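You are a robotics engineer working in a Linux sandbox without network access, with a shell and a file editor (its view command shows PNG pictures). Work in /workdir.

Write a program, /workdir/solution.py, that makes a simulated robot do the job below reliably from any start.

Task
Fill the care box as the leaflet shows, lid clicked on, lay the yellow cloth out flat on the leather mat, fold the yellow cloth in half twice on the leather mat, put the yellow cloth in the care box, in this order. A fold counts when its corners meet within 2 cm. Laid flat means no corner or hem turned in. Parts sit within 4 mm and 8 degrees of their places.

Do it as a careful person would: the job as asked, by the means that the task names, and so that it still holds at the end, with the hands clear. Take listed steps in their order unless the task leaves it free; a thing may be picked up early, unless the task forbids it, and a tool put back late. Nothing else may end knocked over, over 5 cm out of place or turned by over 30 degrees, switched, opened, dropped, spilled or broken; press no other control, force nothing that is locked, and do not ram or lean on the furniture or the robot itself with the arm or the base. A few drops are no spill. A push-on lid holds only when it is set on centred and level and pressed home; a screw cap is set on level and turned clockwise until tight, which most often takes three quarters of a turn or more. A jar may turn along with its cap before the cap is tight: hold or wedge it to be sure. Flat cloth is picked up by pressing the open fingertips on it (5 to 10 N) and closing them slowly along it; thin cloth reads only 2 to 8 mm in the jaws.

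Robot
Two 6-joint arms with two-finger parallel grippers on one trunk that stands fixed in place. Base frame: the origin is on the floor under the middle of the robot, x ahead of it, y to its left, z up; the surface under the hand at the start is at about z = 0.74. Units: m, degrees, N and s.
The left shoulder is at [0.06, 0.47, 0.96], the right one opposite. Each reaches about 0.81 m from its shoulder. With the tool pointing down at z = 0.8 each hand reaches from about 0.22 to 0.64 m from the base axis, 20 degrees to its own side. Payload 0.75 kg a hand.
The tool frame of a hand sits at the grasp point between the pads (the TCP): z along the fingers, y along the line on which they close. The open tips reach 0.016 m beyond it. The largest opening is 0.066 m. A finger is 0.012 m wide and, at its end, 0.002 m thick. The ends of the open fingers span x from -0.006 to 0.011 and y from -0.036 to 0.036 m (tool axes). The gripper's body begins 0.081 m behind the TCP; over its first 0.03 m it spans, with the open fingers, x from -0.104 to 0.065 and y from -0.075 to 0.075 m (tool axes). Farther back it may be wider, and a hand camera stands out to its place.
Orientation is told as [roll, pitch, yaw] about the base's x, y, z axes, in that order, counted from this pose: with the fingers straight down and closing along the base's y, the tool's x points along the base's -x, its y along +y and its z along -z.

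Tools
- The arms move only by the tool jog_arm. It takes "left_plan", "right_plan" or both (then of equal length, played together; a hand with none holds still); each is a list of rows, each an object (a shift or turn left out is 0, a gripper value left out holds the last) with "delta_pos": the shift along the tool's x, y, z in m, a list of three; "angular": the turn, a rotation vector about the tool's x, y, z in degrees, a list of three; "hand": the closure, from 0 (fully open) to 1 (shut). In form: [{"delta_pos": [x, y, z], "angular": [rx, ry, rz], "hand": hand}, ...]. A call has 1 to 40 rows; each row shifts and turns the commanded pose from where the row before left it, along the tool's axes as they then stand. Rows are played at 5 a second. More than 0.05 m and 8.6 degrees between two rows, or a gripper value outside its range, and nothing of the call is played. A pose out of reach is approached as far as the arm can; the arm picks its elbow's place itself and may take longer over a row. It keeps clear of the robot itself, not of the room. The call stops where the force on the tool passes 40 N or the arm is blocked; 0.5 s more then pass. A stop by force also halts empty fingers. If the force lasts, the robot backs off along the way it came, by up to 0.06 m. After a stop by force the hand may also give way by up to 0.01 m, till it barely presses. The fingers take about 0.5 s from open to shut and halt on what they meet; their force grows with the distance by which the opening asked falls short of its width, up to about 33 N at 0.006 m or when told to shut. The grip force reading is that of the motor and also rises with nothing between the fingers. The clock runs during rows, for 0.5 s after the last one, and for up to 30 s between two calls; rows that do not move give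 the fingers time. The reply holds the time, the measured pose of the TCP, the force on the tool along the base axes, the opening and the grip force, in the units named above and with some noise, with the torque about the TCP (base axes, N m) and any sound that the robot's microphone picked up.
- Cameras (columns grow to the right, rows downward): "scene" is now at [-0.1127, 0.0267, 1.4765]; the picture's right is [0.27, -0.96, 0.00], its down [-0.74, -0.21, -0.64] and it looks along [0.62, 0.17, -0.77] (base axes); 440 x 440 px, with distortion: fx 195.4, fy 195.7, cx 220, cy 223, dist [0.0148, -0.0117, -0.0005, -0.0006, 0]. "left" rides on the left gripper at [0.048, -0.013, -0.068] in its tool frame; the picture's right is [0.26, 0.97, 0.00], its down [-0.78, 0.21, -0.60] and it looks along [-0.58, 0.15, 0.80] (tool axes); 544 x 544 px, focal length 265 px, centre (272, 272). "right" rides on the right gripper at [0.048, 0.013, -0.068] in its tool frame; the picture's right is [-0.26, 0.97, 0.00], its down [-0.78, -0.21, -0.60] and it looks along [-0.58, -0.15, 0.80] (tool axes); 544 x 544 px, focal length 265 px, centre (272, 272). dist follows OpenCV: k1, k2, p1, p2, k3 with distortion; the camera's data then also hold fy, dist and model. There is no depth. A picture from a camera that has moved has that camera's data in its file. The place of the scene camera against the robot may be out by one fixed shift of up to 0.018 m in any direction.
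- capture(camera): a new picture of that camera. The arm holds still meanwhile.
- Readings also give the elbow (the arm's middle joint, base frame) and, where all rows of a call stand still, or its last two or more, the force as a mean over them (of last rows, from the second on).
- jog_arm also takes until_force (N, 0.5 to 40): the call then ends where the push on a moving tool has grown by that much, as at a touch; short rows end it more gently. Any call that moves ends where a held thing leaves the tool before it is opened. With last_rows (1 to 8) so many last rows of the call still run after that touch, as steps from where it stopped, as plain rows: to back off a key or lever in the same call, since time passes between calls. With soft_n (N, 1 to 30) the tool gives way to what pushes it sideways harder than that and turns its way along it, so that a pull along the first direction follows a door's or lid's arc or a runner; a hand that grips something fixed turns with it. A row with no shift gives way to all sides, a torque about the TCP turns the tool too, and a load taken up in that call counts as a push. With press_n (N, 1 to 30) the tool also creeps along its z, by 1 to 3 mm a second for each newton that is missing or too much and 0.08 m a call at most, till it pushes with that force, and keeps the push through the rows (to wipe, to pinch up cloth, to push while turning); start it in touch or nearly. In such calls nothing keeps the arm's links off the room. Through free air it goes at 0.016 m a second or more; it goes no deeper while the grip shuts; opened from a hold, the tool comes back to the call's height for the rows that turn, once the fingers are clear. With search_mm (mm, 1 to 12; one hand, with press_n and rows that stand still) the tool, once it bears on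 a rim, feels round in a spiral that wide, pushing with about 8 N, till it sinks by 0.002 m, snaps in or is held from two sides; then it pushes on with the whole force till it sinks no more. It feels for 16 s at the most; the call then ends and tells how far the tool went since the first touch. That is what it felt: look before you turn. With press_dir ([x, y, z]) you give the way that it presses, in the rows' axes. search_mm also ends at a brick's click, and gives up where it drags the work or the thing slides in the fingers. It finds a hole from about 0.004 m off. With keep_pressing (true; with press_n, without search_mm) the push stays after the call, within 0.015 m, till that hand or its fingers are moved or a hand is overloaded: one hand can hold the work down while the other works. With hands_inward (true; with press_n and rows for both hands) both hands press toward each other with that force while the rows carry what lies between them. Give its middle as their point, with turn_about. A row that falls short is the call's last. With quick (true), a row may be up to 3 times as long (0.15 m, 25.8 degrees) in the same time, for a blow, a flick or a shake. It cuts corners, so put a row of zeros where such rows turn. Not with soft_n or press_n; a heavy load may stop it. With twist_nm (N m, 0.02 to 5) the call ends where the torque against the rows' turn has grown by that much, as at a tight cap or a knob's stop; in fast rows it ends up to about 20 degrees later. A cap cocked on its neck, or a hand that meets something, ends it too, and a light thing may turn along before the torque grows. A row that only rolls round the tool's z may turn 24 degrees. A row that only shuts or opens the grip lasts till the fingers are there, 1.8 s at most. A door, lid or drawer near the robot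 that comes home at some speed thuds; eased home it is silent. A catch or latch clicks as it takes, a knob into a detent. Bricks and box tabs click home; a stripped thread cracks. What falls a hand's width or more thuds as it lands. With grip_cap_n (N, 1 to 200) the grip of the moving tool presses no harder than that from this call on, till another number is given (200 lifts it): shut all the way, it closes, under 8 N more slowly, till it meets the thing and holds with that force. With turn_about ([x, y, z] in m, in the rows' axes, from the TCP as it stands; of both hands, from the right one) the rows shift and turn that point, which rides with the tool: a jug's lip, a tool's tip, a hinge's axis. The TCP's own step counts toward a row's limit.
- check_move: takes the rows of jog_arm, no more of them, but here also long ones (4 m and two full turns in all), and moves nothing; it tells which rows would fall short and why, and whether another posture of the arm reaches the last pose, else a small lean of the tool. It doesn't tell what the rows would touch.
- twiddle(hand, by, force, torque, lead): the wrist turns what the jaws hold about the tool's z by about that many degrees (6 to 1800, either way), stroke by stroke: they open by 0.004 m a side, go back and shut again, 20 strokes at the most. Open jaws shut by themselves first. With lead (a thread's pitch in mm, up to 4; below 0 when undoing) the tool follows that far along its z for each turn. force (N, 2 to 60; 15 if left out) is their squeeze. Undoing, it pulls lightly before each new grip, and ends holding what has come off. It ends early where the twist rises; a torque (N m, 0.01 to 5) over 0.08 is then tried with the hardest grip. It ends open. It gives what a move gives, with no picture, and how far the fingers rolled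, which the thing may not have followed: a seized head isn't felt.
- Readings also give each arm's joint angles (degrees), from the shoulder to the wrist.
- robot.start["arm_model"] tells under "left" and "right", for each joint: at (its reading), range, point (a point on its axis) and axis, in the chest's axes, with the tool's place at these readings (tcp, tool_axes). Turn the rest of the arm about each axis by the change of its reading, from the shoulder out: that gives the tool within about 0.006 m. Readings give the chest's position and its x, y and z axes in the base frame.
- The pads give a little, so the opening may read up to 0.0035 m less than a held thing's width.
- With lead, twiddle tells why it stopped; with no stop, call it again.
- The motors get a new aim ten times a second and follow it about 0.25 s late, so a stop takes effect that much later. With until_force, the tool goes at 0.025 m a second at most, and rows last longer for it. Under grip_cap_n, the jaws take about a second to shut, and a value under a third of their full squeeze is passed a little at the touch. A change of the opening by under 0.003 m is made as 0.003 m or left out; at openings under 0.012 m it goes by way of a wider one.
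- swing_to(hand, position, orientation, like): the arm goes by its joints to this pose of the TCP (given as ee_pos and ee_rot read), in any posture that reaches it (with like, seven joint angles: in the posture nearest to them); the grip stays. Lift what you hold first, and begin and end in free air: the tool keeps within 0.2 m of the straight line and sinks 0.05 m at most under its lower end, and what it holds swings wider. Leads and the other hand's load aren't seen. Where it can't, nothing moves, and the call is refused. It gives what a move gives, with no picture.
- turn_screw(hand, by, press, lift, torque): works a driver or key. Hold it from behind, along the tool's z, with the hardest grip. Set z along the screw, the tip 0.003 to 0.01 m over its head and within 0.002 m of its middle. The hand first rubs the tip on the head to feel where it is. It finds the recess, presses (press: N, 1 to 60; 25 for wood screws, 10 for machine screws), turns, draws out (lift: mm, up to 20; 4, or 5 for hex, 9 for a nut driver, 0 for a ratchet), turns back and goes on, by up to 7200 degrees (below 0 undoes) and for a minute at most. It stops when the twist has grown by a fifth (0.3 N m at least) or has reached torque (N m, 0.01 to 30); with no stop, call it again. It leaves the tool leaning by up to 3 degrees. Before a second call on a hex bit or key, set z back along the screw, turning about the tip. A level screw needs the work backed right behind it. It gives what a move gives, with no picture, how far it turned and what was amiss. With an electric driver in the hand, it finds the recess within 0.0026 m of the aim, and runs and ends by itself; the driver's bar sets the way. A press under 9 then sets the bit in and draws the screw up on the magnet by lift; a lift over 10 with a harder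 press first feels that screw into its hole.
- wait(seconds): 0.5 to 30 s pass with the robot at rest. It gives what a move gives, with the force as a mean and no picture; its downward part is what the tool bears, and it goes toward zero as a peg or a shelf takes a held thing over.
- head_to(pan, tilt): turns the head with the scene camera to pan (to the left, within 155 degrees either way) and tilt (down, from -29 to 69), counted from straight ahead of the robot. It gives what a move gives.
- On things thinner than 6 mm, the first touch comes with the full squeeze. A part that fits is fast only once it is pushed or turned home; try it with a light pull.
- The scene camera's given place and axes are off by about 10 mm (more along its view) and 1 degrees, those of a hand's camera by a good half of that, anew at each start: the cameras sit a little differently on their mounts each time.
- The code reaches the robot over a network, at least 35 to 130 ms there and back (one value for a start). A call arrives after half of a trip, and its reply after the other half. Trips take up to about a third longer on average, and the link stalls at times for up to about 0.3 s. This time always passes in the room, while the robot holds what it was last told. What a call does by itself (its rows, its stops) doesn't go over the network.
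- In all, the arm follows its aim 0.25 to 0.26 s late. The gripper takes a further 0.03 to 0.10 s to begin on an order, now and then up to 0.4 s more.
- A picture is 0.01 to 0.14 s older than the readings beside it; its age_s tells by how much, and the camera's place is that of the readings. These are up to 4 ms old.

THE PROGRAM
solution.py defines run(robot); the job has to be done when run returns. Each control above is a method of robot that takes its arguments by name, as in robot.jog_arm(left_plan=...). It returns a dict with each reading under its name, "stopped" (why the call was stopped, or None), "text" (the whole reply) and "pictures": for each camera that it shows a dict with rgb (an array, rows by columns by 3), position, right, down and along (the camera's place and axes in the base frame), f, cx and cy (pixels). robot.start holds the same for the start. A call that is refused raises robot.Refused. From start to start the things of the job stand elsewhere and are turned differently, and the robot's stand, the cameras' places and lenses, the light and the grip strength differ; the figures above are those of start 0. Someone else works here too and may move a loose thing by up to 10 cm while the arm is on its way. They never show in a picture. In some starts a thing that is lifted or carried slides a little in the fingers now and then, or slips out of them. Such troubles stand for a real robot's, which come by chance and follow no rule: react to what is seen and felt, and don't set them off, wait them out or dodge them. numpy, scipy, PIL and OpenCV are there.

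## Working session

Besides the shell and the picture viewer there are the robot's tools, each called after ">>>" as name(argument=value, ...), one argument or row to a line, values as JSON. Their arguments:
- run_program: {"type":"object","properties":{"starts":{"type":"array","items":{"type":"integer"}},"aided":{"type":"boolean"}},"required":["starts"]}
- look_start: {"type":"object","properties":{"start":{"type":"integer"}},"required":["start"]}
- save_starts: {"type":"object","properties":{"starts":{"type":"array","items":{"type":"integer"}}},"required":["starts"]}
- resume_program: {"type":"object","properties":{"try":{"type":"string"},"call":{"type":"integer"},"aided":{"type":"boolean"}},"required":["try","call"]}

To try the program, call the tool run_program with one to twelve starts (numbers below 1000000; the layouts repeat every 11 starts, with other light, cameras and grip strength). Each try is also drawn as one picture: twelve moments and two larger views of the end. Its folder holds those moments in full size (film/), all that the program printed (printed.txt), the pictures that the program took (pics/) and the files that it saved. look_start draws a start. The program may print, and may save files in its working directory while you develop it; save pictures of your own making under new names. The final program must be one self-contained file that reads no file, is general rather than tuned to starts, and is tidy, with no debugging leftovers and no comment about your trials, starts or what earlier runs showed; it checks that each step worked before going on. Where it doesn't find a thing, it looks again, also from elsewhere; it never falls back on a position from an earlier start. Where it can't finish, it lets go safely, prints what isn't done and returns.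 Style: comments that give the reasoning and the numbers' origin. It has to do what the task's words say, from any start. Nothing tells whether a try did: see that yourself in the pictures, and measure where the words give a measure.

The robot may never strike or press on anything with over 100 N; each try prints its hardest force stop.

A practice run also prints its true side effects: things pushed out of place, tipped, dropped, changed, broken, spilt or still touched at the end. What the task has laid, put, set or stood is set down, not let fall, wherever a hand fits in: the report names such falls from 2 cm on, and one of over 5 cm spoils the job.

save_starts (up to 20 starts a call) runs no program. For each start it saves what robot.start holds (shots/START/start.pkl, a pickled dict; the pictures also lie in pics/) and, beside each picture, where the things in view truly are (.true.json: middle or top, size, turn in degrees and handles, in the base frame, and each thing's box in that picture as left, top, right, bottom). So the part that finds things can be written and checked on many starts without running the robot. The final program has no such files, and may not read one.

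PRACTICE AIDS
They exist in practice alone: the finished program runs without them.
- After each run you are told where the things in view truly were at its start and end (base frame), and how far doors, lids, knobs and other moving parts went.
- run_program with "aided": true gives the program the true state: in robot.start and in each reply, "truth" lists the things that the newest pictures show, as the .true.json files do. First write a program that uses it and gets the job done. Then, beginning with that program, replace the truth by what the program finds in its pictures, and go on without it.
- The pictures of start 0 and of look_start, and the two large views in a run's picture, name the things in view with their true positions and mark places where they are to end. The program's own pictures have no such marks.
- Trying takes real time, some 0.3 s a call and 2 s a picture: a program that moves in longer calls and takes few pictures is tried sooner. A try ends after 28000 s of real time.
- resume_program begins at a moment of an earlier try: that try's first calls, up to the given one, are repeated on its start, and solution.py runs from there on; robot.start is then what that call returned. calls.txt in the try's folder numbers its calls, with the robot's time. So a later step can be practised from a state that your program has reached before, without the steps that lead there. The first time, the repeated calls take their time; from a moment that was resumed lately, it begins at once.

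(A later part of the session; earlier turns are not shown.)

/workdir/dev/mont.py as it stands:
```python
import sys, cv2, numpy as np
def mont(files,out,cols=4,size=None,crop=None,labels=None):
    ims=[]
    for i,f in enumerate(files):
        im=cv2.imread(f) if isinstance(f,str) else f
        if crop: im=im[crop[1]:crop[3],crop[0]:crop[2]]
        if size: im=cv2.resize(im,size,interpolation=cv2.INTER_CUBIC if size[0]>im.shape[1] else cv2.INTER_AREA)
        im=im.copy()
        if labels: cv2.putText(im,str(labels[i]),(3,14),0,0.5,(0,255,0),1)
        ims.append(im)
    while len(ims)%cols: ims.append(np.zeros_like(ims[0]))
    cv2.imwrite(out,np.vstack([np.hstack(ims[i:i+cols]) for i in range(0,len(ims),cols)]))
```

```bash
cd /workdir; cat src/g_cloth_vision.py; cat dev/t_v7.py; cat dev/t_v4.py; cat dev/t_all.py; cat dev/lib.py
```

```text
# ----------------------------------------------------------------------------
# Seeing the cloth
# ----------------------------------------------------------------------------
CLOTH_SIDE = 0.298
CORNER_WAYS = np.array([[-1, -1, 0], [1, -1, 0], [1, 1, 0], [-1, 1, 0]])     # near right, far right, far left, near left


class Corner:
    """A tip of the cloth's outline, the directions of its two hems, anticlockwise, and whether it is sharp and square."""

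    def __init__(self, tip, hems, z, square):
        self.tip, self.hems, self.square = at_height(tip, z), [at_height(hem, 0) for hem in hems], square


def outlines(mask, area):
    """The outlines of a mask's patches, anticlockwise, a point to the millimetre."""
    found = []
    for contour in cv2.findContours(np.uint8(mask > 0.5), cv2.RETR_EXTERNAL, cv2.CHAIN_APPROX_NONE)[0]:
        if cv2.contourArea(contour) * area.cell ** 2 > 0.03 ** 2:
            cols, rows = contour[::-1, 0].T
            points = ndimage.gaussian_filter1d(area.place(rows, cols), 1.0, axis=0, mode="wrap")
            run = np.r_[0, np.cumsum(np.linalg.norm(np.diff(points, axis=0), axis=1))]
            along = np.arange(0, run[-1], 0.001)
            points = np.stack([np.interp(along, run, points[:, i]) for i in (0, 1)], 1)
            found.append(points if cv2.contourArea(np.float32(points), oriented=True) > 0 else points[::-1])
    return found


def cross(a, b):
    return a[..., 0] * b[..., 1] - a[..., 1] * b[..., 0]


def inner_angles(points, arm):
    """The angle at each point of an outline, between the points `arm` millimetres before and after it."""
    ahead, behind = np.roll(points, -arm, 0) - points, np.roll(points, arm, 0) - points
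    return np.degrees(np.arctan2(cross(ahead, behind), (ahead * behind).sum(1))) % 360


def seen_corners(view, area, z):
    """The tips of the cloth's outline."""
    corners = []
    hidden = view.flatten(view.mask("dark") * (1 - view.mask("cloth")) - 1, area, z) > -0.5
    hidden = cv2.dilate(cv2.morphologyEx(np.uint8(hidden), cv2.MORPH_OPEN, np.ones((7, 7))), np.ones((7, 7)))
    for points in outlines(view.flatten(view.mask("cloth"), area, z), area):
        seen = area.look_up(hidden, points) == 0
        angle = inner_angles(points, 14)
        for i in np.flatnonzero((angle == ndimage.minimum_filter1d(angle, 21, mode="wrap")) & (angle < 155)):
            if not seen[np.arange(i - 16, i + 17) % len(points)].all():
                continue
            lines, lengths = [], []
            for way in (1, -1):
                side = points[(i + way * np.arange(3, 40)) % len(points)]
                middle = side[:20].mean(0)
                along = np.linalg.svd(side[:20] - middle)[2][0]
                along *= np.sign(along @ (middle - points[i]))
                astray = abs(cross(along, side - middle)) > 0.001 + 0.00012 * np.arange(len(side))
                lengths.append(0.003 + 0.001 * np.argmax(np.r_[astray, True]))
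                lines.append((middle, along))
            (p, a), (q, b) = lines
            between = np.degrees(np.arctan2(cross(a, b), a @ b))
            tip = p + a * cross(q - p, b) / (cross(a, b) or 1.0)
            if min(lengths) > 0.018 and 55 < between < 120 and norm(tip - points[i]) < 0.004:
                corners.append(Corner(tip, [a, b], z, True))
            else:
                corners.append(Corner(points[i], [heading(bearing(a + b) + turn) for turn in (-40, 40)], z, False))
    return corners


class Sheet:
    """The cloth's outline from above, taken as a quadrilateral."""

    def __init__(self, views, area, z):
        weights = [cv2.erode(view.shows(area, z), np.ones((9, 9))) for view in views]
        mask = sum(w * view.flatten(view.mask("cloth"), area, z) for w, view in zip(weights, views))
        patches = outlines(cv2.GaussianBlur(mask / (sum(weights) + 1e-6), (0, 0), 1.0), area)
        if not patches:
            raise Miss("the cloth is not to be seen")
        flat = np.float32(max(patches, key=len))
        self.outline = np.c_[flat, np.full(len(flat), z)]
        moments = cv2.moments(flat * 1000)
        self.share = moments["m00"] / (1000 * CLOTH_SIDE) ** 2          # of the whole cloth's area
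        self.centre = np.array([moments["m10"] / moments["m00"] / 1000, moments["m01"] / moments["m00"] / 1000, z])
        self.yaw = wrap(cv2.minAreaRect(flat * 1000)[2], 90)
        self.ahead, self.left = heading(self.yaw), heading(self.yaw + 90)
        farthest = (self.outline @ about_z(self.yaw) @ CORNER_WAYS.T).argmax(0)
        self.corners, self.angles = self.outline[farthest], inner_angles(flat, 25)[farthest]
        self.sides = np.linalg.norm(np.roll(self.corners, -1, 0) - self.corners, axis=1)
        self.diagonals = np.linalg.norm(self.corners[:2] - self.corners[2:], axis=1)

    def is_rectangle(self, depth, width, within):
        return (abs(self.sides - [depth, width, depth, width]).max() < within
                and abs(self.diagonals - np.hypot(depth, width)).max() < 1.2 * within)

    def edge(self, point, outward):
        """Where the line through a point leaves the outline, in the direction `outward`."""
        near = self.outline[abs(cross(outward, self.outline - point)) < 0.006]
        beyond = (near - point) @ outward
        if not len(near):
            raise Miss("the cloth is out of shape")
        return at_height(point, self.centre[2]) + outward * np.median(beyond[beyond > beyond.max() - 0.01])
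from t_all import *
def snap(x,tag,h='left'):
    x.r.tag='snap '+tag; x.r.capture(camera=h); x.r.tag=''
def grip(x,c,s,ins=(0.011,0.014),leans=(22,35),tw=(0,0),y=-0.06,op=(0.044,0.044),order=HANDS,force=7):
    b=c.body
    place=at_height([c.middle[0],c.middle[1]+y],s.centre[2])
    c.slide(s.centre,place,s.yaw-45,98-s.yaw)
    s=c.look(place,0.36,0.001); tell('spun',s); probe('spun')
    L,R,left=c.side_grips(s); ahead=np.cross(left,UP)
    for h in order:
        if h=='left': ok=c.pinch('left',c.touching('left',L-ins[0]*left+tw[0]*ahead,bearing(-left),leans[0]),op[0],force=force)
        else: ok=c.pinch('right',c.touching('right',R+ins[1]*left+tw[1]*ahead,bearing(left),leans[1]),op[1])
        if not ok: raise Miss(h)
    snap(x,'shut')
def tent(x,c,lead=0.06,dl=10,back=0.09,end=0.08,watch=False,top=0.165,lead2=0.0,low=0.016):
    b=c.body; held={h:(b.fingertips(h),b.pose(h)[1]) for h in HANDS}
    left=at_height(held['left'][0]-held['right'][0],0); d=norm(left); left/=d; near=np.cross(UP,left)
    def both(nearer,height,lean,lead=0.0):
        turn=rot(np.radians(lean)*np.cross(UP,near)); g={}; a=np.arcsin(lead/d)
        for h,(t,A) in held.items():
            A=turn@(rot(0.8*a*near)@A if h=='left' else A)
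            g[h]=(t+nearer*near+height*UP+(h=='right')*lead*UP-(h=='left')*d*(1-np.cos(a))*left-TIP*A[:,2],A)
        return g
    way=[both(0,0.01,0,lead),both(0,0.04,1,lead),both(0,0.08,3,lead),both(0,top-0.5*lead,5,lead),both(0,top,5,lead2)]
    if watch:
        for k,g in enumerate(way): c.carry(g,step=0.012); snap(x,str(k))
    else: c.carry(*way,step=0.012)
    probe('up')
    c.carry(both(-back,top-0.005,dl,lead2),*(both((back+end)*t-back,0.15-(0.15-low)*t,dl,lead2*max(0,1-1.5*t)) for t in np.linspace(0,1,6)),step=0.012); probe('down')
    b.set_opening(HANDS,0.02,3)
    b.move_both({h:(b.aim[h][0]-0.03*b.aim[h][1][:,2],b.aim[h][1]) for h in HANDS},{h:(b.aim[h][0]+0.07*k*left+0.07*UP,b.aim[h][1]) for h,k in zip(HANDS,(1,-1))},step=0.012)
    b.set_opening(HANDS,MAX_OPEN,grip_cap_n=200)
    s=c.look(c.middle-[0.02,0.06,0],0.28,0.004); tell('twice',s); probe('end')
def go(x):
    c=Cloth(x.b,x.e); Sheet.is_rectangle=lambda *a:True
    J=nextjob(); note(J); probe('spun'); snap(x,'shut'); tent(x,c,watch=True,**J)
from t_all import *
def go(x):
    c=Cloth(x.b,x.e)
    Kit(x.b,x.e).place_box()
    s=c.lay_out(True,2)
    Sheet.is_rectangle=lambda *a:True
    c.fold_twice(c.fold_once(s))
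from ex import *
def tr(x,tag):
    """true corners by the newest picture"""
    if not x.r.truth: return
    c=[o for o in x.r.truth if o['name']=='yellow cloth']
    if not c: return note('TRUE',tag,'unseen')
    c=c[0]; C=np.array(c['own_corners'])
    g=lambda i,j:((C[i]-C[j])[:2]*1000).round().astype(int).tolist()
    note('TRUE',tag,(C*1000).round().astype(int).tolist(),c.get('lies_open'),c.get('top_z'),'' if tag=='flat' else [g(0,3),g(1,2)]+([] if tag=='once' else [g(0,1),g(3,2)]))
def kit(x):
    k=Kit(x.b,x.e)
    for part in (TIN,LID,BRUSH):
        k.fill(part); note('IN',part.name)
    x.b.park(); note('KIT DONE')
def cloth(x):
    c=Cloth(x.b,x.e); c.stow(c.fold()); tr(x,'in'); x.b.park()
import sys,pickle,time,glob
import builtins
REC=[None]
def note(*a):
    with open('notes.txt','a') as f: builtins.print(REC[0].n if REC[0] else '',*a,file=f)
def probe(tag):
    r=REC[0]; r.tag='probe '+tag; r.capture(camera='scene'); r.tag=''
    c=[o for o in r.truth or [] if o['name']=='yellow cloth']
    if c:
        C=np.array(c[0]['own_corners'])*1000; g=lambda i,j:(C[i]-C[j]).round().astype(int).tolist(); note('   P',tag,'A',C[0,:2].round().astype(int).tolist(),'D',g(3,0)[:2],*(('CB',g(2,1)[:2]) if abs(C[0]-C[1]).max()>150 else ('B',g(1,0),'C',g(2,0))),round(1000*c[0]['top_z']))
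def tell(tag,s):
    mm=lambda a:(1000*np.array(a)).round().astype(int).tolist()
    c=[o for o in REC[0].truth or [] if o['name']=='yellow cloth']; t=''
    if c:
        c=c[0]; C=np.array(c['own_corners'])[:,:2]; d=np.linalg.norm(C[:,None]-C,axis=2); u=np.sort(d[np.triu_indices(4,1)])
        t='TRUE %s z%d '%(c.get('lies_open'),1000*c['top_z'])+str(mm(u if tag=='flat' else u[:2] if tag in('once','spun') else u))
    note(tag,'%.3f'%s.share,mm(s.sides),mm(s.diagonals),s.angles.round().astype(int).tolist(),mm(s.centre[:2]),round(s.yaw),t)
for f in sorted(glob.glob('/workdir/src/[a-y]_*.py')): exec(compile(open(f).read(),f,'exec'))
np.set_printoptions(precision=3,suppress=True,linewidth=200)
sys.path.insert(0,'/workdir/dev')
from mont import mont
def load(run): return pickle.load(open(glob.glob(f'/workdir/runs/{run}/data.pkl')[0],'rb'))
def T(truth,name): return [o for o in truth if o['name']==name][0]
def rd(st,h): return np.array(st[h+'_ee_pos']),Rotation.from_euler('xyz',st[h+'_ee_rot'],degrees=True).as_matrix()@FINGERS_DOWN
def setup(d):
    st=d['start']; arms={h:Arm(h,st) for h in HANDS}
    cams={h:Camera(st['pictures'][h],arms[h],rd(st,h)) for h in HANDS}; cams['scene']=Camera(st['pictures']['scene'])
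    return arms,cams
def draw(view,pts=(),scale=2,cols=((0,255,0),(0,0,255),(255,0,0),(255,255,0))):
    im=cv2.resize(np.clip(view.rgb[...,::-1],0,255).astype(np.uint8),None,fx=scale,fy=scale,interpolation=cv2.INTER_CUBIC)
    for P,c in zip(pts,cols):
        for p in np.reshape(P,(-1,2)):
            if np.all(abs(p)<2000): cv2.circle(im,tuple(np.round(((p+0.5)*scale-0.5)*16).astype(int)),int(12*scale**0.5),c,-1,cv2.LINE_AA,4)
    return im
def views(run):
    d=load(run); arms,cams=setup(d); c=d['cal']
    for h in HANDS: arms[h].offsets=c['off'][h]
    for n,(a,b,m) in c['cams'].items(): cams[n].error=a; cams[n].grey=b; cams[n].mount=m
    for h in HANDS:
        P=[p for p in d['pics'][:18] if p['cam']==h]
        if len(P)>5: cams[h].fingers=cv2.dilate(np.float32(np.max([p['rgb'] for p in P],0).mean(2)<0.5*cams[h].grey[2]),np.ones((9,9)))
    return d,(lambda i:View(d['pics'][i],cams[d['pics'][i]['cam']]))

def tpose(d,i,name,start):
    t=[o for o in d['pics'][i]['truth'] if o['name']==name]
    if not t: return None
    t=t[0]; m=d['cal']['mat']; p=at_height(t['centre'],t['foot_top_z'][1])-[0.455,0.195+0.05*(start%11==8),0.742]
    return np.r_[placed(m,p),t['yaw']+m[3],t['tilt'],0]

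def tpose_(t,d,start):
    m=d['cal']['mat']; return placed(m,at_height(t['centre'],t['foot_top_z'][1])-[0.455,0.195+0.05*(start%11==8),0.742])
```

```bash
cd /workdir; cat src/h_kit.py; cat dev/t_v6.py; cat dev/n2.sh dev/n3.sh dev/nl.sh
```

```text
# ----------------------------------------------------------------------------
# Filling the box
# ----------------------------------------------------------------------------
# The lowest spots of a leaning hand, in tool axes: its camera, its body's edge, its fingers' backs.
HAND_SPOTS = np.array([[0.07, y, -0.055] for y in (-0.025, 0, 0.025)]
                      + [[0.065, y, -0.081] for y in steps(0.075, 0.03)]
                      + [[0.004, side * (0.036 + 0.4 * s), TIP - s] for side in (1, -1) for s in (0, 0.02, 0.04)])
HAND_BODY = np.array([[x, y, -0.081] for x in (-0.104, 0.065) for y in (-0.075, 0.075)])
BENCH_BEYOND_MAT = 0.442     # the top of a higher bench begins 0.455 left of the mat's middle
CLUTTER_TOP = 0.057      # above the table: the heap of cloth and the candle arm


def grip_pose(part, place, axes):
    """The pose in which the fingers cross the part's middle, their lower corners clear of the table."""
    tilt = np.radians(attitude_parts(axes)[1])
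    hold = min(part.hold, part.height - 0.001 - 0.005 * np.sin(tilt))
    return at_tips(place[:3] - hold * UP + unit(at_height(axes[:, 2], 0)) * hold / 2 * np.tan(tilt), axes)


class Clutter:
    """Where tall things stand, by a scene picture."""

    def __init__(self, view):
        self.view, self.area = view, TABLE_AREA
        tall = view.mask("dark") + view.mask("brush") + view.mask("cloth")
        self.tall = np.float32(view.flatten(tall, self.area, TABLE_Z + 0.02) > 0.5)
        self.tall[:int(0.04 / self.area.cell)] = 0           # the dark floor before the table

    def lift_over(self, points, part, place):
        """How far the points have to rise to clear all but the part itself."""
        local = (points - place[:3]) @ about_z(place[3])
        own = np.hypot(np.maximum(abs(local[:, 0]) - (part.length or 0) / 2, 0), local[:, 1]) < part.width / 2 + 0.025
        under = (self.area.look_up(self.tall, points) > 0.3) & ~own
        return np.max(TABLE_Z + CLUTTER_TOP - points[under, 2], initial=0.0)


class Kit:
    """Clears the mat of the box, and puts the tin, its lid and the brush into it."""

    def __init__(self, body, eyes):
        self.body, self.eyes = body, eyes
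        self.clutter = self.stand = None
        self.last_seen = {}

    # -- the box ---------------------------------------------------------------
    def place_box(self):
        """Slides the box to the mat's left side, recesses away from the robot, all in the left arm's reach."""
        body, eyes = self.body, self.eyes
        goal = np.array([0.45, eyes.mat[1] + MAT_SIZE[1] / 2 + BOX_SIZE[0] / 2 + 0.017, 0, -90])
        for _ in range(6):
            box = eyes.find_box()
            gap = np.r_[goal[:2] - box[:2], 0, wrap(goal[3] - box[3])]
            if norm(gap[:2]) < 0.015 and abs(gap[3]) < 5:
                return
            way = self.box_drag(box, gap)
            body.travel("left", *raised(way[0], 0.035), opening=0.03)
            body.settle("left")
            if not body.lower("left", way[0], above=0.015) and 0.003 < body.shut("left", 200) < 0.009:
                body.move("left", *(raised(pose, 0.002) for pose in way[1:]), step=0.015)
                body.settle("left")
            body.back_off("left")
        raise Trouble("the box could not be moved off the mat")

    def box_drag(self, box, gap):
        """Poses of a hand that holds one of the tray's walls, for as much of the way as it reaches."""
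        arm, bench = self.body.arms["left"], self.eyes.mat[1] + BENCH_BEYOND_MAT
        walls = [([side * 0.105, 0], 90) for side in (1, -1)] + [([0, -0.142], 0)]
        beyond = max(placed(box, BOX_EDGES[0])[:, 1].max() + 0.003 - bench, 0.03)      # the box passes under that top
        for share in (1.0, 0.5, 0.25):
            ways = []
            for (wall, across), flip, bow in itertools.product(walls, (0, 180), (0, 0.04, 0.08)):
                way, left_most = [], []
                for t in np.linspace(0, share, 13):
                    # It turns before it is quite there, and if need be on a bow away from the side bench.
                    now = box[:4] + gap * [t, t * t if gap[1] > 0 else t, 0, min(1.25 * t, 1)]
                    now[1] -= bow * np.sin(np.pi * t)
                    pos, axes = at_tips(placed(now, [*wall, -0.012]), attitude(now[3] + across + flip))
                    way.append((pos, axes))
                    left_most += [*(pos + HAND_BODY @ axes.T)[:, 1], placed(now, BOX_EDGES[0])[:, 1].max() - beyond]
                rolls = np.array([arm.inverse(*pose)[5] for pose in way])
                if all(arm.reaches(*pose) for pose in way) and abs(np.diff(rolls)).max() < 90 and max(left_most) < bench:
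                    ways.append((abs(rolls).max() + 100 * (across == 0) + 2000 * bow, way))
            if ways:
                return min(ways, key=lambda way: way[0])[1]
        raise Trouble("the box is out of reach")

    # -- taking a part ---------------------------------------------------------
    def look_round(self):
        """Notes the clutter, and a free spot on the mat where both hands can reach."""
        view = self.eyes.overview()
        self.clutter = Clutter(view)
        edge, z = self.eyes.mat[1] - MAT_SIZE[1] / 2, self.eyes.mat[2]
        spots = [np.array([x, edge + y, z]) for x, y in ((0.41, 0.055), (0.34, 0.09), (0.41, 0.12), (0.34, 0.16))]
        free = [sample(view.mask("mat"), view.project(np.r_[circle(spot, 0.04, z, 12)[0], circle(spot, 0.02, z, 6)[0]]))
                .mean() > 0.85 for spot in spots]
        self.stand = spots[np.argmax(free)]
        return view

    def stand_pose(self, hand, part, tilt):
        out = self.body.arms[hand].outward(self.stand)
        return grip_pose(part, self.stand + part.height * UP, attitude(out, tilt, out))

    def best_grip(self, part, place):
        """The left hand upright if it reaches.  Else a hand leans, about its closing line only."""
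        options, arm = [], self.body.arms["left"]
        yaws = place[3] + np.array([0, 180]) if part.length else arm.outward(place) + steps(60, 20)
        for yaw in yaws:
            pose = grip_pose(part, place, attitude(yaw))
            if arm.reaches(*pose) and arm.reaches(*raised(pose, 0.05)):
                # A fallen brush is taken with its bristles to the hand's left, as stand_up() needs.
                wrong = part is FALLEN_BRUSH and yaw != place[3]
                options.append((0.05 * abs(wrap(yaw - arm.outward(place))) + 30 * wrong - 60, "left", pose))
        for (hand, arm), off in itertools.product(self.body.arms.items(), range(-60, 61, 5)):
            toward = arm.outward(place) + off
            skew = abs(wrap(toward - place[3], 180)) if part.length else 0     # the fingers turn it as they shut
            for tilt in range(2, part.steepest + 1 if skew <= 50 else 0):
                pose = grip_pose(part, place, attitude(toward, tilt, toward))
                if arm.reaches(*pose) and arm.reaches(*self.stand_pose(hand, part, tilt)):
                    options.append((tilt + 0.1 * abs(off) + 0.35 * skew, hand, pose))
                    break
        if not options:
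            raise Miss(f"the {part.name} is out of reach")
        return min(options, key=lambda o: o[0] + 1500 * self.clutter.lift_over(
            o[2][0] + HAND_SPOTS @ o[2][1].T, part, place))[1:]

    def hover(self, part, place):
        """Looks at the part from right above its grip.  Returns its form and place, the hand and its pose."""
        body, form, hand = self.body, part, None
        for _ in range(4):
            before, (hand, pose) = hand, self.best_grip(form, place)
            if before not in (None, hand):
                body.park(before)
            body.travel(hand, *raised(pose, form.hold + 0.04), opening=MAX_OPEN)
            found = self.eyes.identify(part, self.eyes.shoot(hand), place)
            if found is None:
                break
            form, place = found
            new_hand, new_pose = self.best_grip(form, place)
            if new_hand == hand and norm(new_pose[0] - pose[0]) < 0.015 and norm(rot_vec(new_pose[1] @ pose[1].T)) < 0.4:
                return form, place, hand, new_pose
        body.park()
        return None

    def find(self, part):
        """Tries where the part was last seen, then the scene picture, then the hand cameras' wider views."""
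        def places():
            if part.name in self.last_seen:
                yield self.last_seen.pop(part.name)
            yield from self.eyes.candidates(part, [self.look_round()], 2)
            yield from self.eyes.candidates(part, self.eyes.wide_views() + [self.look_round()], 4)
        for place in places():
            try:
                found = self.hover(part, place)
            except Miss:
                continue
            if found:
                return found
        raise Miss(f"the {part.name} was not found within reach")

    def holds(self, hand, part):
        # The pads give, so the opening reads up to 0.0035 less than the width.
        return -0.0035 < self.body.width(hand) - part.width < 0.001 and self.body.state[hand + "_finger_force"] > 8

    def take(self, hand, part, pose):
        body = self.body
        body.move(hand, raised(pose, part.hold + 0.012), step=0.02)
        body.settle(hand)
        if body.lower(hand, pose):
            raise Miss(f"the fingers came down on the {part.name}")
        body.settle(hand, within=0.001, tries=2)
        body.shut(hand, 20 if part is LID else 200)
        if not self.holds(hand, part):
            raise Miss(f"the {part.name} was not gripped")

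    def carry(self, hand, part, *way, step=0.025):
        if self.body.move(hand, *way, step=step) or not self.holds(hand, part):
            raise Miss(f"the {part.name} slipped")

    def set_down(self, hand, part, pose, yaw):
        body = self.body
        self.carry(hand, part, raised(pose, 0.005), step=0.015)
        body.settle(hand, within=0.002)
        body.move(hand, raised(pose, -0.001))
        body.back_off(hand)
        self.last_seen[part.name] = np.array([*(self.stand + part.height * UP), yaw, 0, 0])
        if hand == "right":
            body.park(hand)

    def bring_near(self, hand, part, place):
        """Carries a part to the free spot, no higher than the things on the way ask for."""
        start = self.body.aim[hand]
        goal = self.stand_pose(hand, part, attitude_parts(start[1])[1])
        arm, routes = self.body.arms[hand], []
        rim = circle((0, 0), max(part.width, part.length or 0) / 2 + 0.005, 0, 12)[0]
        for bow in (0, 0.04, -0.04, 0.08):
            middle = (start[0] + goal[0]) / 2
            out = arm.outward(middle)           # from here on the hand leans in the arm's plane
            middle = middle + bow * heading(out), attitude(out, attitude_parts(start[1])[1], out)
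            poses = self.body.line(hand, start, middle, 0.02) + self.body.line(hand, middle, goal, 0.02)
            spots = [np.r_[pos + HAND_SPOTS @ axes.T, at_height(pos, TABLE_Z) + rim] for pos, axes in poses]
            lift = max(self.clutter.lift_over(np.concatenate(spots), part, place), 0.011,
                       max(self.eyes.ground(pos) for pos, _ in poses) - TABLE_Z + 0.009)
            if bow == 0 or arm.reaches(*middle):
                routes.append((lift + 0.05 * abs(bow), [raised(pose, lift) for pose in (start, middle, goal)]))
        self.carry(hand, part, *min(routes, key=lambda route: route[0])[1])
        self.set_down(hand, part, goal, attitude_parts(goal[1])[0])

    def stand_up(self, place, pose):
        """Rights a fallen brush: each hand rolls 45 degrees, and the right one takes its back from the left."""
        body, yaw = self.body, attitude_parts(pose[1])[0]
        if abs(wrap(yaw - place[3])) > 90:      # the wrist cannot turn to it yet
            self.take("left", FALLEN_BRUSH, pose)
            return self.bring_near("left", FALLEN_BRUSH, place)
        self.take("left", FALLEN_BRUSH, (pose[0] + 0.025 * heading(yaw), pose[1]))
        top, rolled = self.stand + 0.05 * UP, attitude(0, 45, -90)
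        lying = rolled @ FINGERS_DOWN           # the fallen brush's axes, as held
        held = at_tips(top + lying @ [0.025, 0, -FALLEN_BRUSH.hold], rolled)
        self.carry("left", FALLEN_BRUSH, raised(body.aim["left"], 0.03), raised(held, 0.01), held)
        body.settle("left")
        back = top + lying @ [-0.025, -FALLEN_BRUSH.width / 2, -FALLEN_BRUSH.height / 2]
        standing, leant = attitude(0, 45, 90) @ FINGERS_DOWN, attitude(0, 25, 0)
        meet = at_tips(back + standing @ [0, 0, -BRUSH.hold], standing @ leant)
        away = meet[0] + 0.05 * standing[:, 2], meet[1]
        body.travel("right", *away, opening=0.05)
        body.settle("right")
        body.move("right", meet, step=0.012)
        body.settle("right")
        body.shut("right", 200)
        if not self.holds("right", BRUSH):
            body.set_opening(["right"], 0.05)
            body.move("right", away, step=0.015)
            body.park("right")
            self.set_down("left", FALLEN_BRUSH, grip_pose(FALLEN_BRUSH, self.stand + [0.025, 0, 0.024], attitude(0)), 0)
            raise Miss("the brush was not handed over")
        body.set_opening(["left"], 0.055)
        body.shift("left", 0.06 * lying[:, 2], step=0.015)
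        body.park("left")
        out = body.arms["right"].outward(self.stand)
        goal = grip_pose(BRUSH, self.stand + BRUSH.height * UP - 0.025 * heading(out), attitude(out, 25, out))
        self.carry("right", BRUSH, raised(goal, 0.02))
        return self.set_down("right", BRUSH, goal, out)

    def fetch(self, part):
        """Ends with the part upright in the left hand."""
        for _ in range(5):
            form, place, hand, pose = self.find(part)
            upright = attitude_parts(pose[1])[1] < 1
            if upright and form is FALLEN_BRUSH:
                self.stand_up(place, pose)
                continue
            if upright and part.length:         # a little off its middle, both ends are in the picture
                pose = pose[0] + 0.006 * pose[1][:, 0], pose[1]
            self.take(hand, form, pose)
            if upright:
                return
            self.bring_near(hand, form, place)
        raise Miss(f"the {part.name} could not be brought within reach")

    # -- putting a part in -----------------------------------------------------
    def seat(self, part):
        """Where the middle of the part's top belongs.  The lid's top is 0.002 thick."""
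        height = TIN.height + 0.002 if part is LID else part.height
        return placed(self.eyes.box, [*(SLOT if part.length else POCKET), height - BOX_HEIGHT + BOX_FLOOR + 0.001])

    def line_up(self, part, yaw):
        """Sees the held part and the box in one picture.  Returns the pose that seats it, or None."""
        body, eyes = self.body, self.eyes
        view = eyes.shoot("left")
        box = eyes.fit_box(view, eyes.box)
        held, share = part.measure_held(view, [0.002 if part.length else -0.004, 0, part.hold - TIP, 0, 0, 0])
        note("   held", (1000 * held[:3]).round(1), held[3:].round(), round(share, 2), box is None or ((box - eyes.box)[:4] * [1e3, 1e3, 1e3, 1]).round(1))
        if share < 0.45 or abs(held[5]) > 12 or (box is None and not part.length):
            return None
        if not part.length:                     # the brush hides its slot, but has room to spare in it
            eyes.box = box
        axes = attitude(yaw) @ FINGERS_DOWN @ frame(held)[1].T @ FINGERS_DOWN
        pose = self.seat(part) - axes @ FINGERS_DOWN @ held[:3], axes
        return pose if pose[0][2] - TIP > eyes.box[2] + 0.0005 else None       # slid up so far, the fingers would bear

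    def lower_in(self, part, seated, depth):
        """Lowers a part that is lined up.  Returns whether it went down.

        The tin and the lid have under a millimetre of play.  Tipped, they dip one
        edge past the rim while still 0.004 off; drawn against the rim they centre
        themselves, and are then set level.
        """
        body, side = self.body, unit(at_height(seated[1][:, 1], 0))      # `side` points to the bench
        low_edge = self.seat(part) + (depth - part.height) * UP - part.width / 2 * side
        start = raised(seated, depth)

        def tipped(angle, aside, sunk):
            turn = rot(np.radians(angle) * np.cross(side, UP))
            return low_edge + turn @ (start[0] - low_edge) + aside * side - sunk * UP, turn @ start[1]

        angle, aside = (0, 0) if part.length else (7, 0.004 if part is TIN else -0.004)
        body.move("left", tipped(angle, aside, -0.003), step=0.004)
        body.settle("left", within=0.001)
        body.move("left", tipped(angle, aside, 0.005), tipped(angle, -0.7 * aside, 0.005),
                  tipped(angle / 2, -0.5 * aside, 0.006), tipped(0, -0.4 * aside, 0.007), tipped(0, 0, 0.009), step=0.002)
        note("   hook", ((body.pose("left")[0] - body.aim["left"][0]) * 1000).round(1))
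        if body.pose("left")[0][2] > start[0][2] - 0.004:
            return False
        body.move("left", raised(seated, -0.003), step=0.003)
        note("   down", ((body.pose("left")[0] - seated[0]) * 1000).round(1))
        return body.pose("left")[0][2] < seated[0][2] + 0.0045

    def put_in(self, part):
        body, eyes = self.body, self.eyes
        self.fetch(part)
        start, depth = body.aim["left"], 0.009 if part is LID else BOX_HEIGHT - BOX_FLOOR
        yaw = eyes.box[3] + (0 if part.length else 90)
        pose = grip_pose(part, self.seat(part), attitude(yaw))
        over = raised(pose, depth + 0.02)
        beside = np.array([over[0][0] - 0.05, eyes.box[1] - BOX_SIZE[0] / 2 - 0.08, over[0][2]]), over[1]
        if start[0][1] < beside[0][1]:          # low over the free mat, where a slip does no harm
            self.carry("left", part, raised(start, 0.011), (at_height(beside[0], start[0][2] + 0.011), over[1]), beside)
        else:
            self.carry("left", part, (at_height(start[0], max(start[0][2], over[0][2])), start[1]))
        body.settle("left", within=0.004)       # the load may hold it down, and it has to clear the box
        self.carry("left", part, over, raised(pose, depth + 0.009))
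        for _ in range(3):
            body.settle("left", within=0.002, tries=2)
            pose = self.line_up(part, yaw)
            if pose is None or not self.holds("left", part):
                break
            if self.lower_in(part, pose, depth):
                body.back_off("left")
                return
            self.carry("left", part, raised(pose, depth + 0.009), step=0.008)
        if self.holds("left", part):            # it sits askew in the fingers, or the box is not where it was
            goal = self.stand_pose("left", part, 0)
            self.carry("left", part, raised(body.aim["left"], 0.025))
            self.carry("left", part, (at_height(goal[0], body.aim["left"][0][2]), goal[1]))
            self.set_down("left", part, goal, attitude_parts(goal[1])[0])
        raise Miss(f"the {part.name} did not go in")

    def is_in(self, part):
        """Looks down on the part's place, from two sides if need be."""
        body, eyes = self.body, self.eyes
        for yaw in (-45, 0):
            if yaw == 0:
                eyes.find_box()
            body.travel("left", *at_tips(self.seat(part) + 0.06 * UP, attitude(eyes.box[3] + 90 + yaw)), opening=MAX_OPEN)
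            view = eyes.shoot("left")
            box = eyes.fit_box(view, eyes.box, least=30)
            if box is not None:
                eyes.box = box
                seat = self.seat(part)
                place, share = part.measure(view, seat, 0.01, (box[3],))
                note("   check", part.name, (1000 * (place[:3] - seat)).round(1), place[3:].round(1), round(share, 2), round(part.looks_right(view, place), 2))
                if share * part.looks_right(view, place) > 0.45 and norm(place[:3] - seat) < 0.0045:
                    return True
        return False

    def press_lid(self):
        """Presses the lid's middle with the shut fingertips."""
        body = self.body
        pose = at_tips(self.seat(LID) - 0.002 * heading(0), attitude(0))     # the hand gives way outwards
        body.travel("left", *raised(pose, 0.025), opening=0.0)
        body.lower("left", raised(pose, 0.004), above=0.006)
        for force in (15, 28):
            if "snap" not in body.heard:
                body.press("left", force, [{}] * 8)
        body.shift("left", 0.06 * UP, step=0.02)
        body.back_off("left")

    def fill(self, part):
        """Puts one part in and checks it; whatever goes wrong, it is looked for and taken afresh."""
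        for _ in range(6):
            try:
                self.place_box()
                self.look_round()
                self.body.heard = ""
                self.put_in(part)
                if part is LID and "snap" not in self.body.heard:
                    self.press_lid()
                if self.is_in(part) and (part is not LID or "snap" in self.body.heard):
                    return
                if "snap" in self.body.heard and part is LID:
                    break                       # taking the lid again would pull the tin out with it
                self.last_seen[part.name] = np.array([*self.seat(part), self.eyes.box[3], 0, 0])
            except Miss as miss:
                print(f"{miss}; trying again")
                self.body.back_off(*HANDS)
        raise Trouble(f"the {part.name} is not in its place")
from t_v3 import *
def fold2(x,c,sheet,a,short,leans,ts,opening=0.05,H=0.09,back=0.044,h=0.009):
    body, left, ahead = c.body, sheet.left, sheet.ahead
    end = sheet.edge(sheet.corners[1] - a * ahead, -left)
    if not c.plough(end, left, 0.0035, opening): raise Miss("the cloth's end was not gripped")
    snap(x,'shut')
    start, axes = body.fingertips("left"), body.pose("left")[1]
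    goal = sheet.edge(sheet.corners[2] - (a-short) * ahead, left) - back * left + 0.016 * UP
    def at(tips,lean):
        turned = rot(-np.radians(lean) * ahead) @ axes
        return {"left": (tips - TIP * turned[:, 2], turned)}
    arc=lambda t: at(start + (goal - start) * (1 - np.cos(np.pi * t)) / 2 + H * np.sin(np.pi * t) * UP, np.interp(t, ts, leans))
    last=0
    for t in (0.4,0.7,1.0):
        c.carry(*map(arc,np.arange(last+0.05,t+0.01,0.05)),step=0.015); last=t
        if t==1: body.settle("left", within=0.002, tries=2)
        snap(x,str(t))
    if leans[-1]<49: c.carry(at(goal,49))
    c.unhand("left", left); snap(x,'free',['scene'])
    wipe(x,c,sheet.corners[2],left,ahead,h=h); snap(x,'wiped',['scene'])
    sheet = c.look(sheet.centre + 0.07 * left, 0.28, 0.004); tell("twice", sheet)
def go(x):
    c=Cloth(x.b,x.e); i=START if START<11 else 11
    Kit(x.b,x.e).place_box()
    s=c.lay_out(True,1); Sheet.is_rectangle=lambda *a:True; s=c.fold_once(s)
    J=dict(leans=(0,(0,-20,20)[i%3],0,0),ts=(0,0.45,0.6,1),a=(0.07,0.045)[i//3%2],short=0.008); note('J',J['leans'][1],J['a'])
    fold2(x,c,s,**J)
#!/bin/bash
# n2.sh RUN pattern [tail]: chosen notes, one line per start
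for d in $(ls -d /workdir/runs/$1_start* | sort -t t -k3 -n); do echo -n "== ${d##*start}: "; grep "$2" $d/notes.txt | tail -${3:-20} | sed 's/, /,/g; s/  */ /g; s/^[0-9]* //; s/^\(once\|twice\|spun\|flat\).*TRUE/\1/; s/width 0.0*/w/; s/^P //'"; s/'//g" | cut -c1-120 | tr '\n' '|'; echo; done
#!/bin/bash
for d in $(ls -d /workdir/runs/$1_start* | sort -t t -k3 -n); do echo -n "${d##*start}: "; sed -n "/${2:-once}/,\$p" $d/notes.txt | grep -v 'File\|^    \|Traceback\|^$\|P spun\|left the tool' | sed 's/^[0-9]* *//; s/, /,/g; s/  */ /g; s/^\(spun\|once\|twice\|flat\).*TRUE [0-9.]*/\1/; s/width 0.0*/w/; s/pinch \(.\)[a-z]* \[[^]]*\]/\1/; s/P \([a-z]*\) A \[[^]]*\]/\1/' | cut -c1-75 | tr '\n' '|'; echo; done
#!/bin/bash
# nl.sh RUN [grep -v pattern]: one line per start
for d in $(ls -d /workdir/runs/$1_start* | sort -t t -k3 -n); do echo -n "== ${d##*start}: "; grep -v "File\|^    \|Traceback\|left the tool\|   pinch\|tips\|lib.Tr\|^$\|rough\|held \[\|hook\|check\|yaws\|leant${2:+\|$2}" $d/notes.txt | sed 's/np.float64//g; s/\.0,/,/g; s/\.0\]/]/g; s/, /,/g; s/  */ /g; s/; trying again//; s/SHORT.*/SHORT/; s/the force on the tool passed.*/40N/' | cut -c1-140 | sed 's/^[0-9]* take \(.\)[a-z]* \(\[[^]]*\]\) \(.\).*/\1\2\3/' | tr '\n' '|' | sed 's/|[0-9]* width 0.0*/ w/g; s/|\([0-9]* \(flat\|once\|twice\)\)/\n   \1/g'; echo; done
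```

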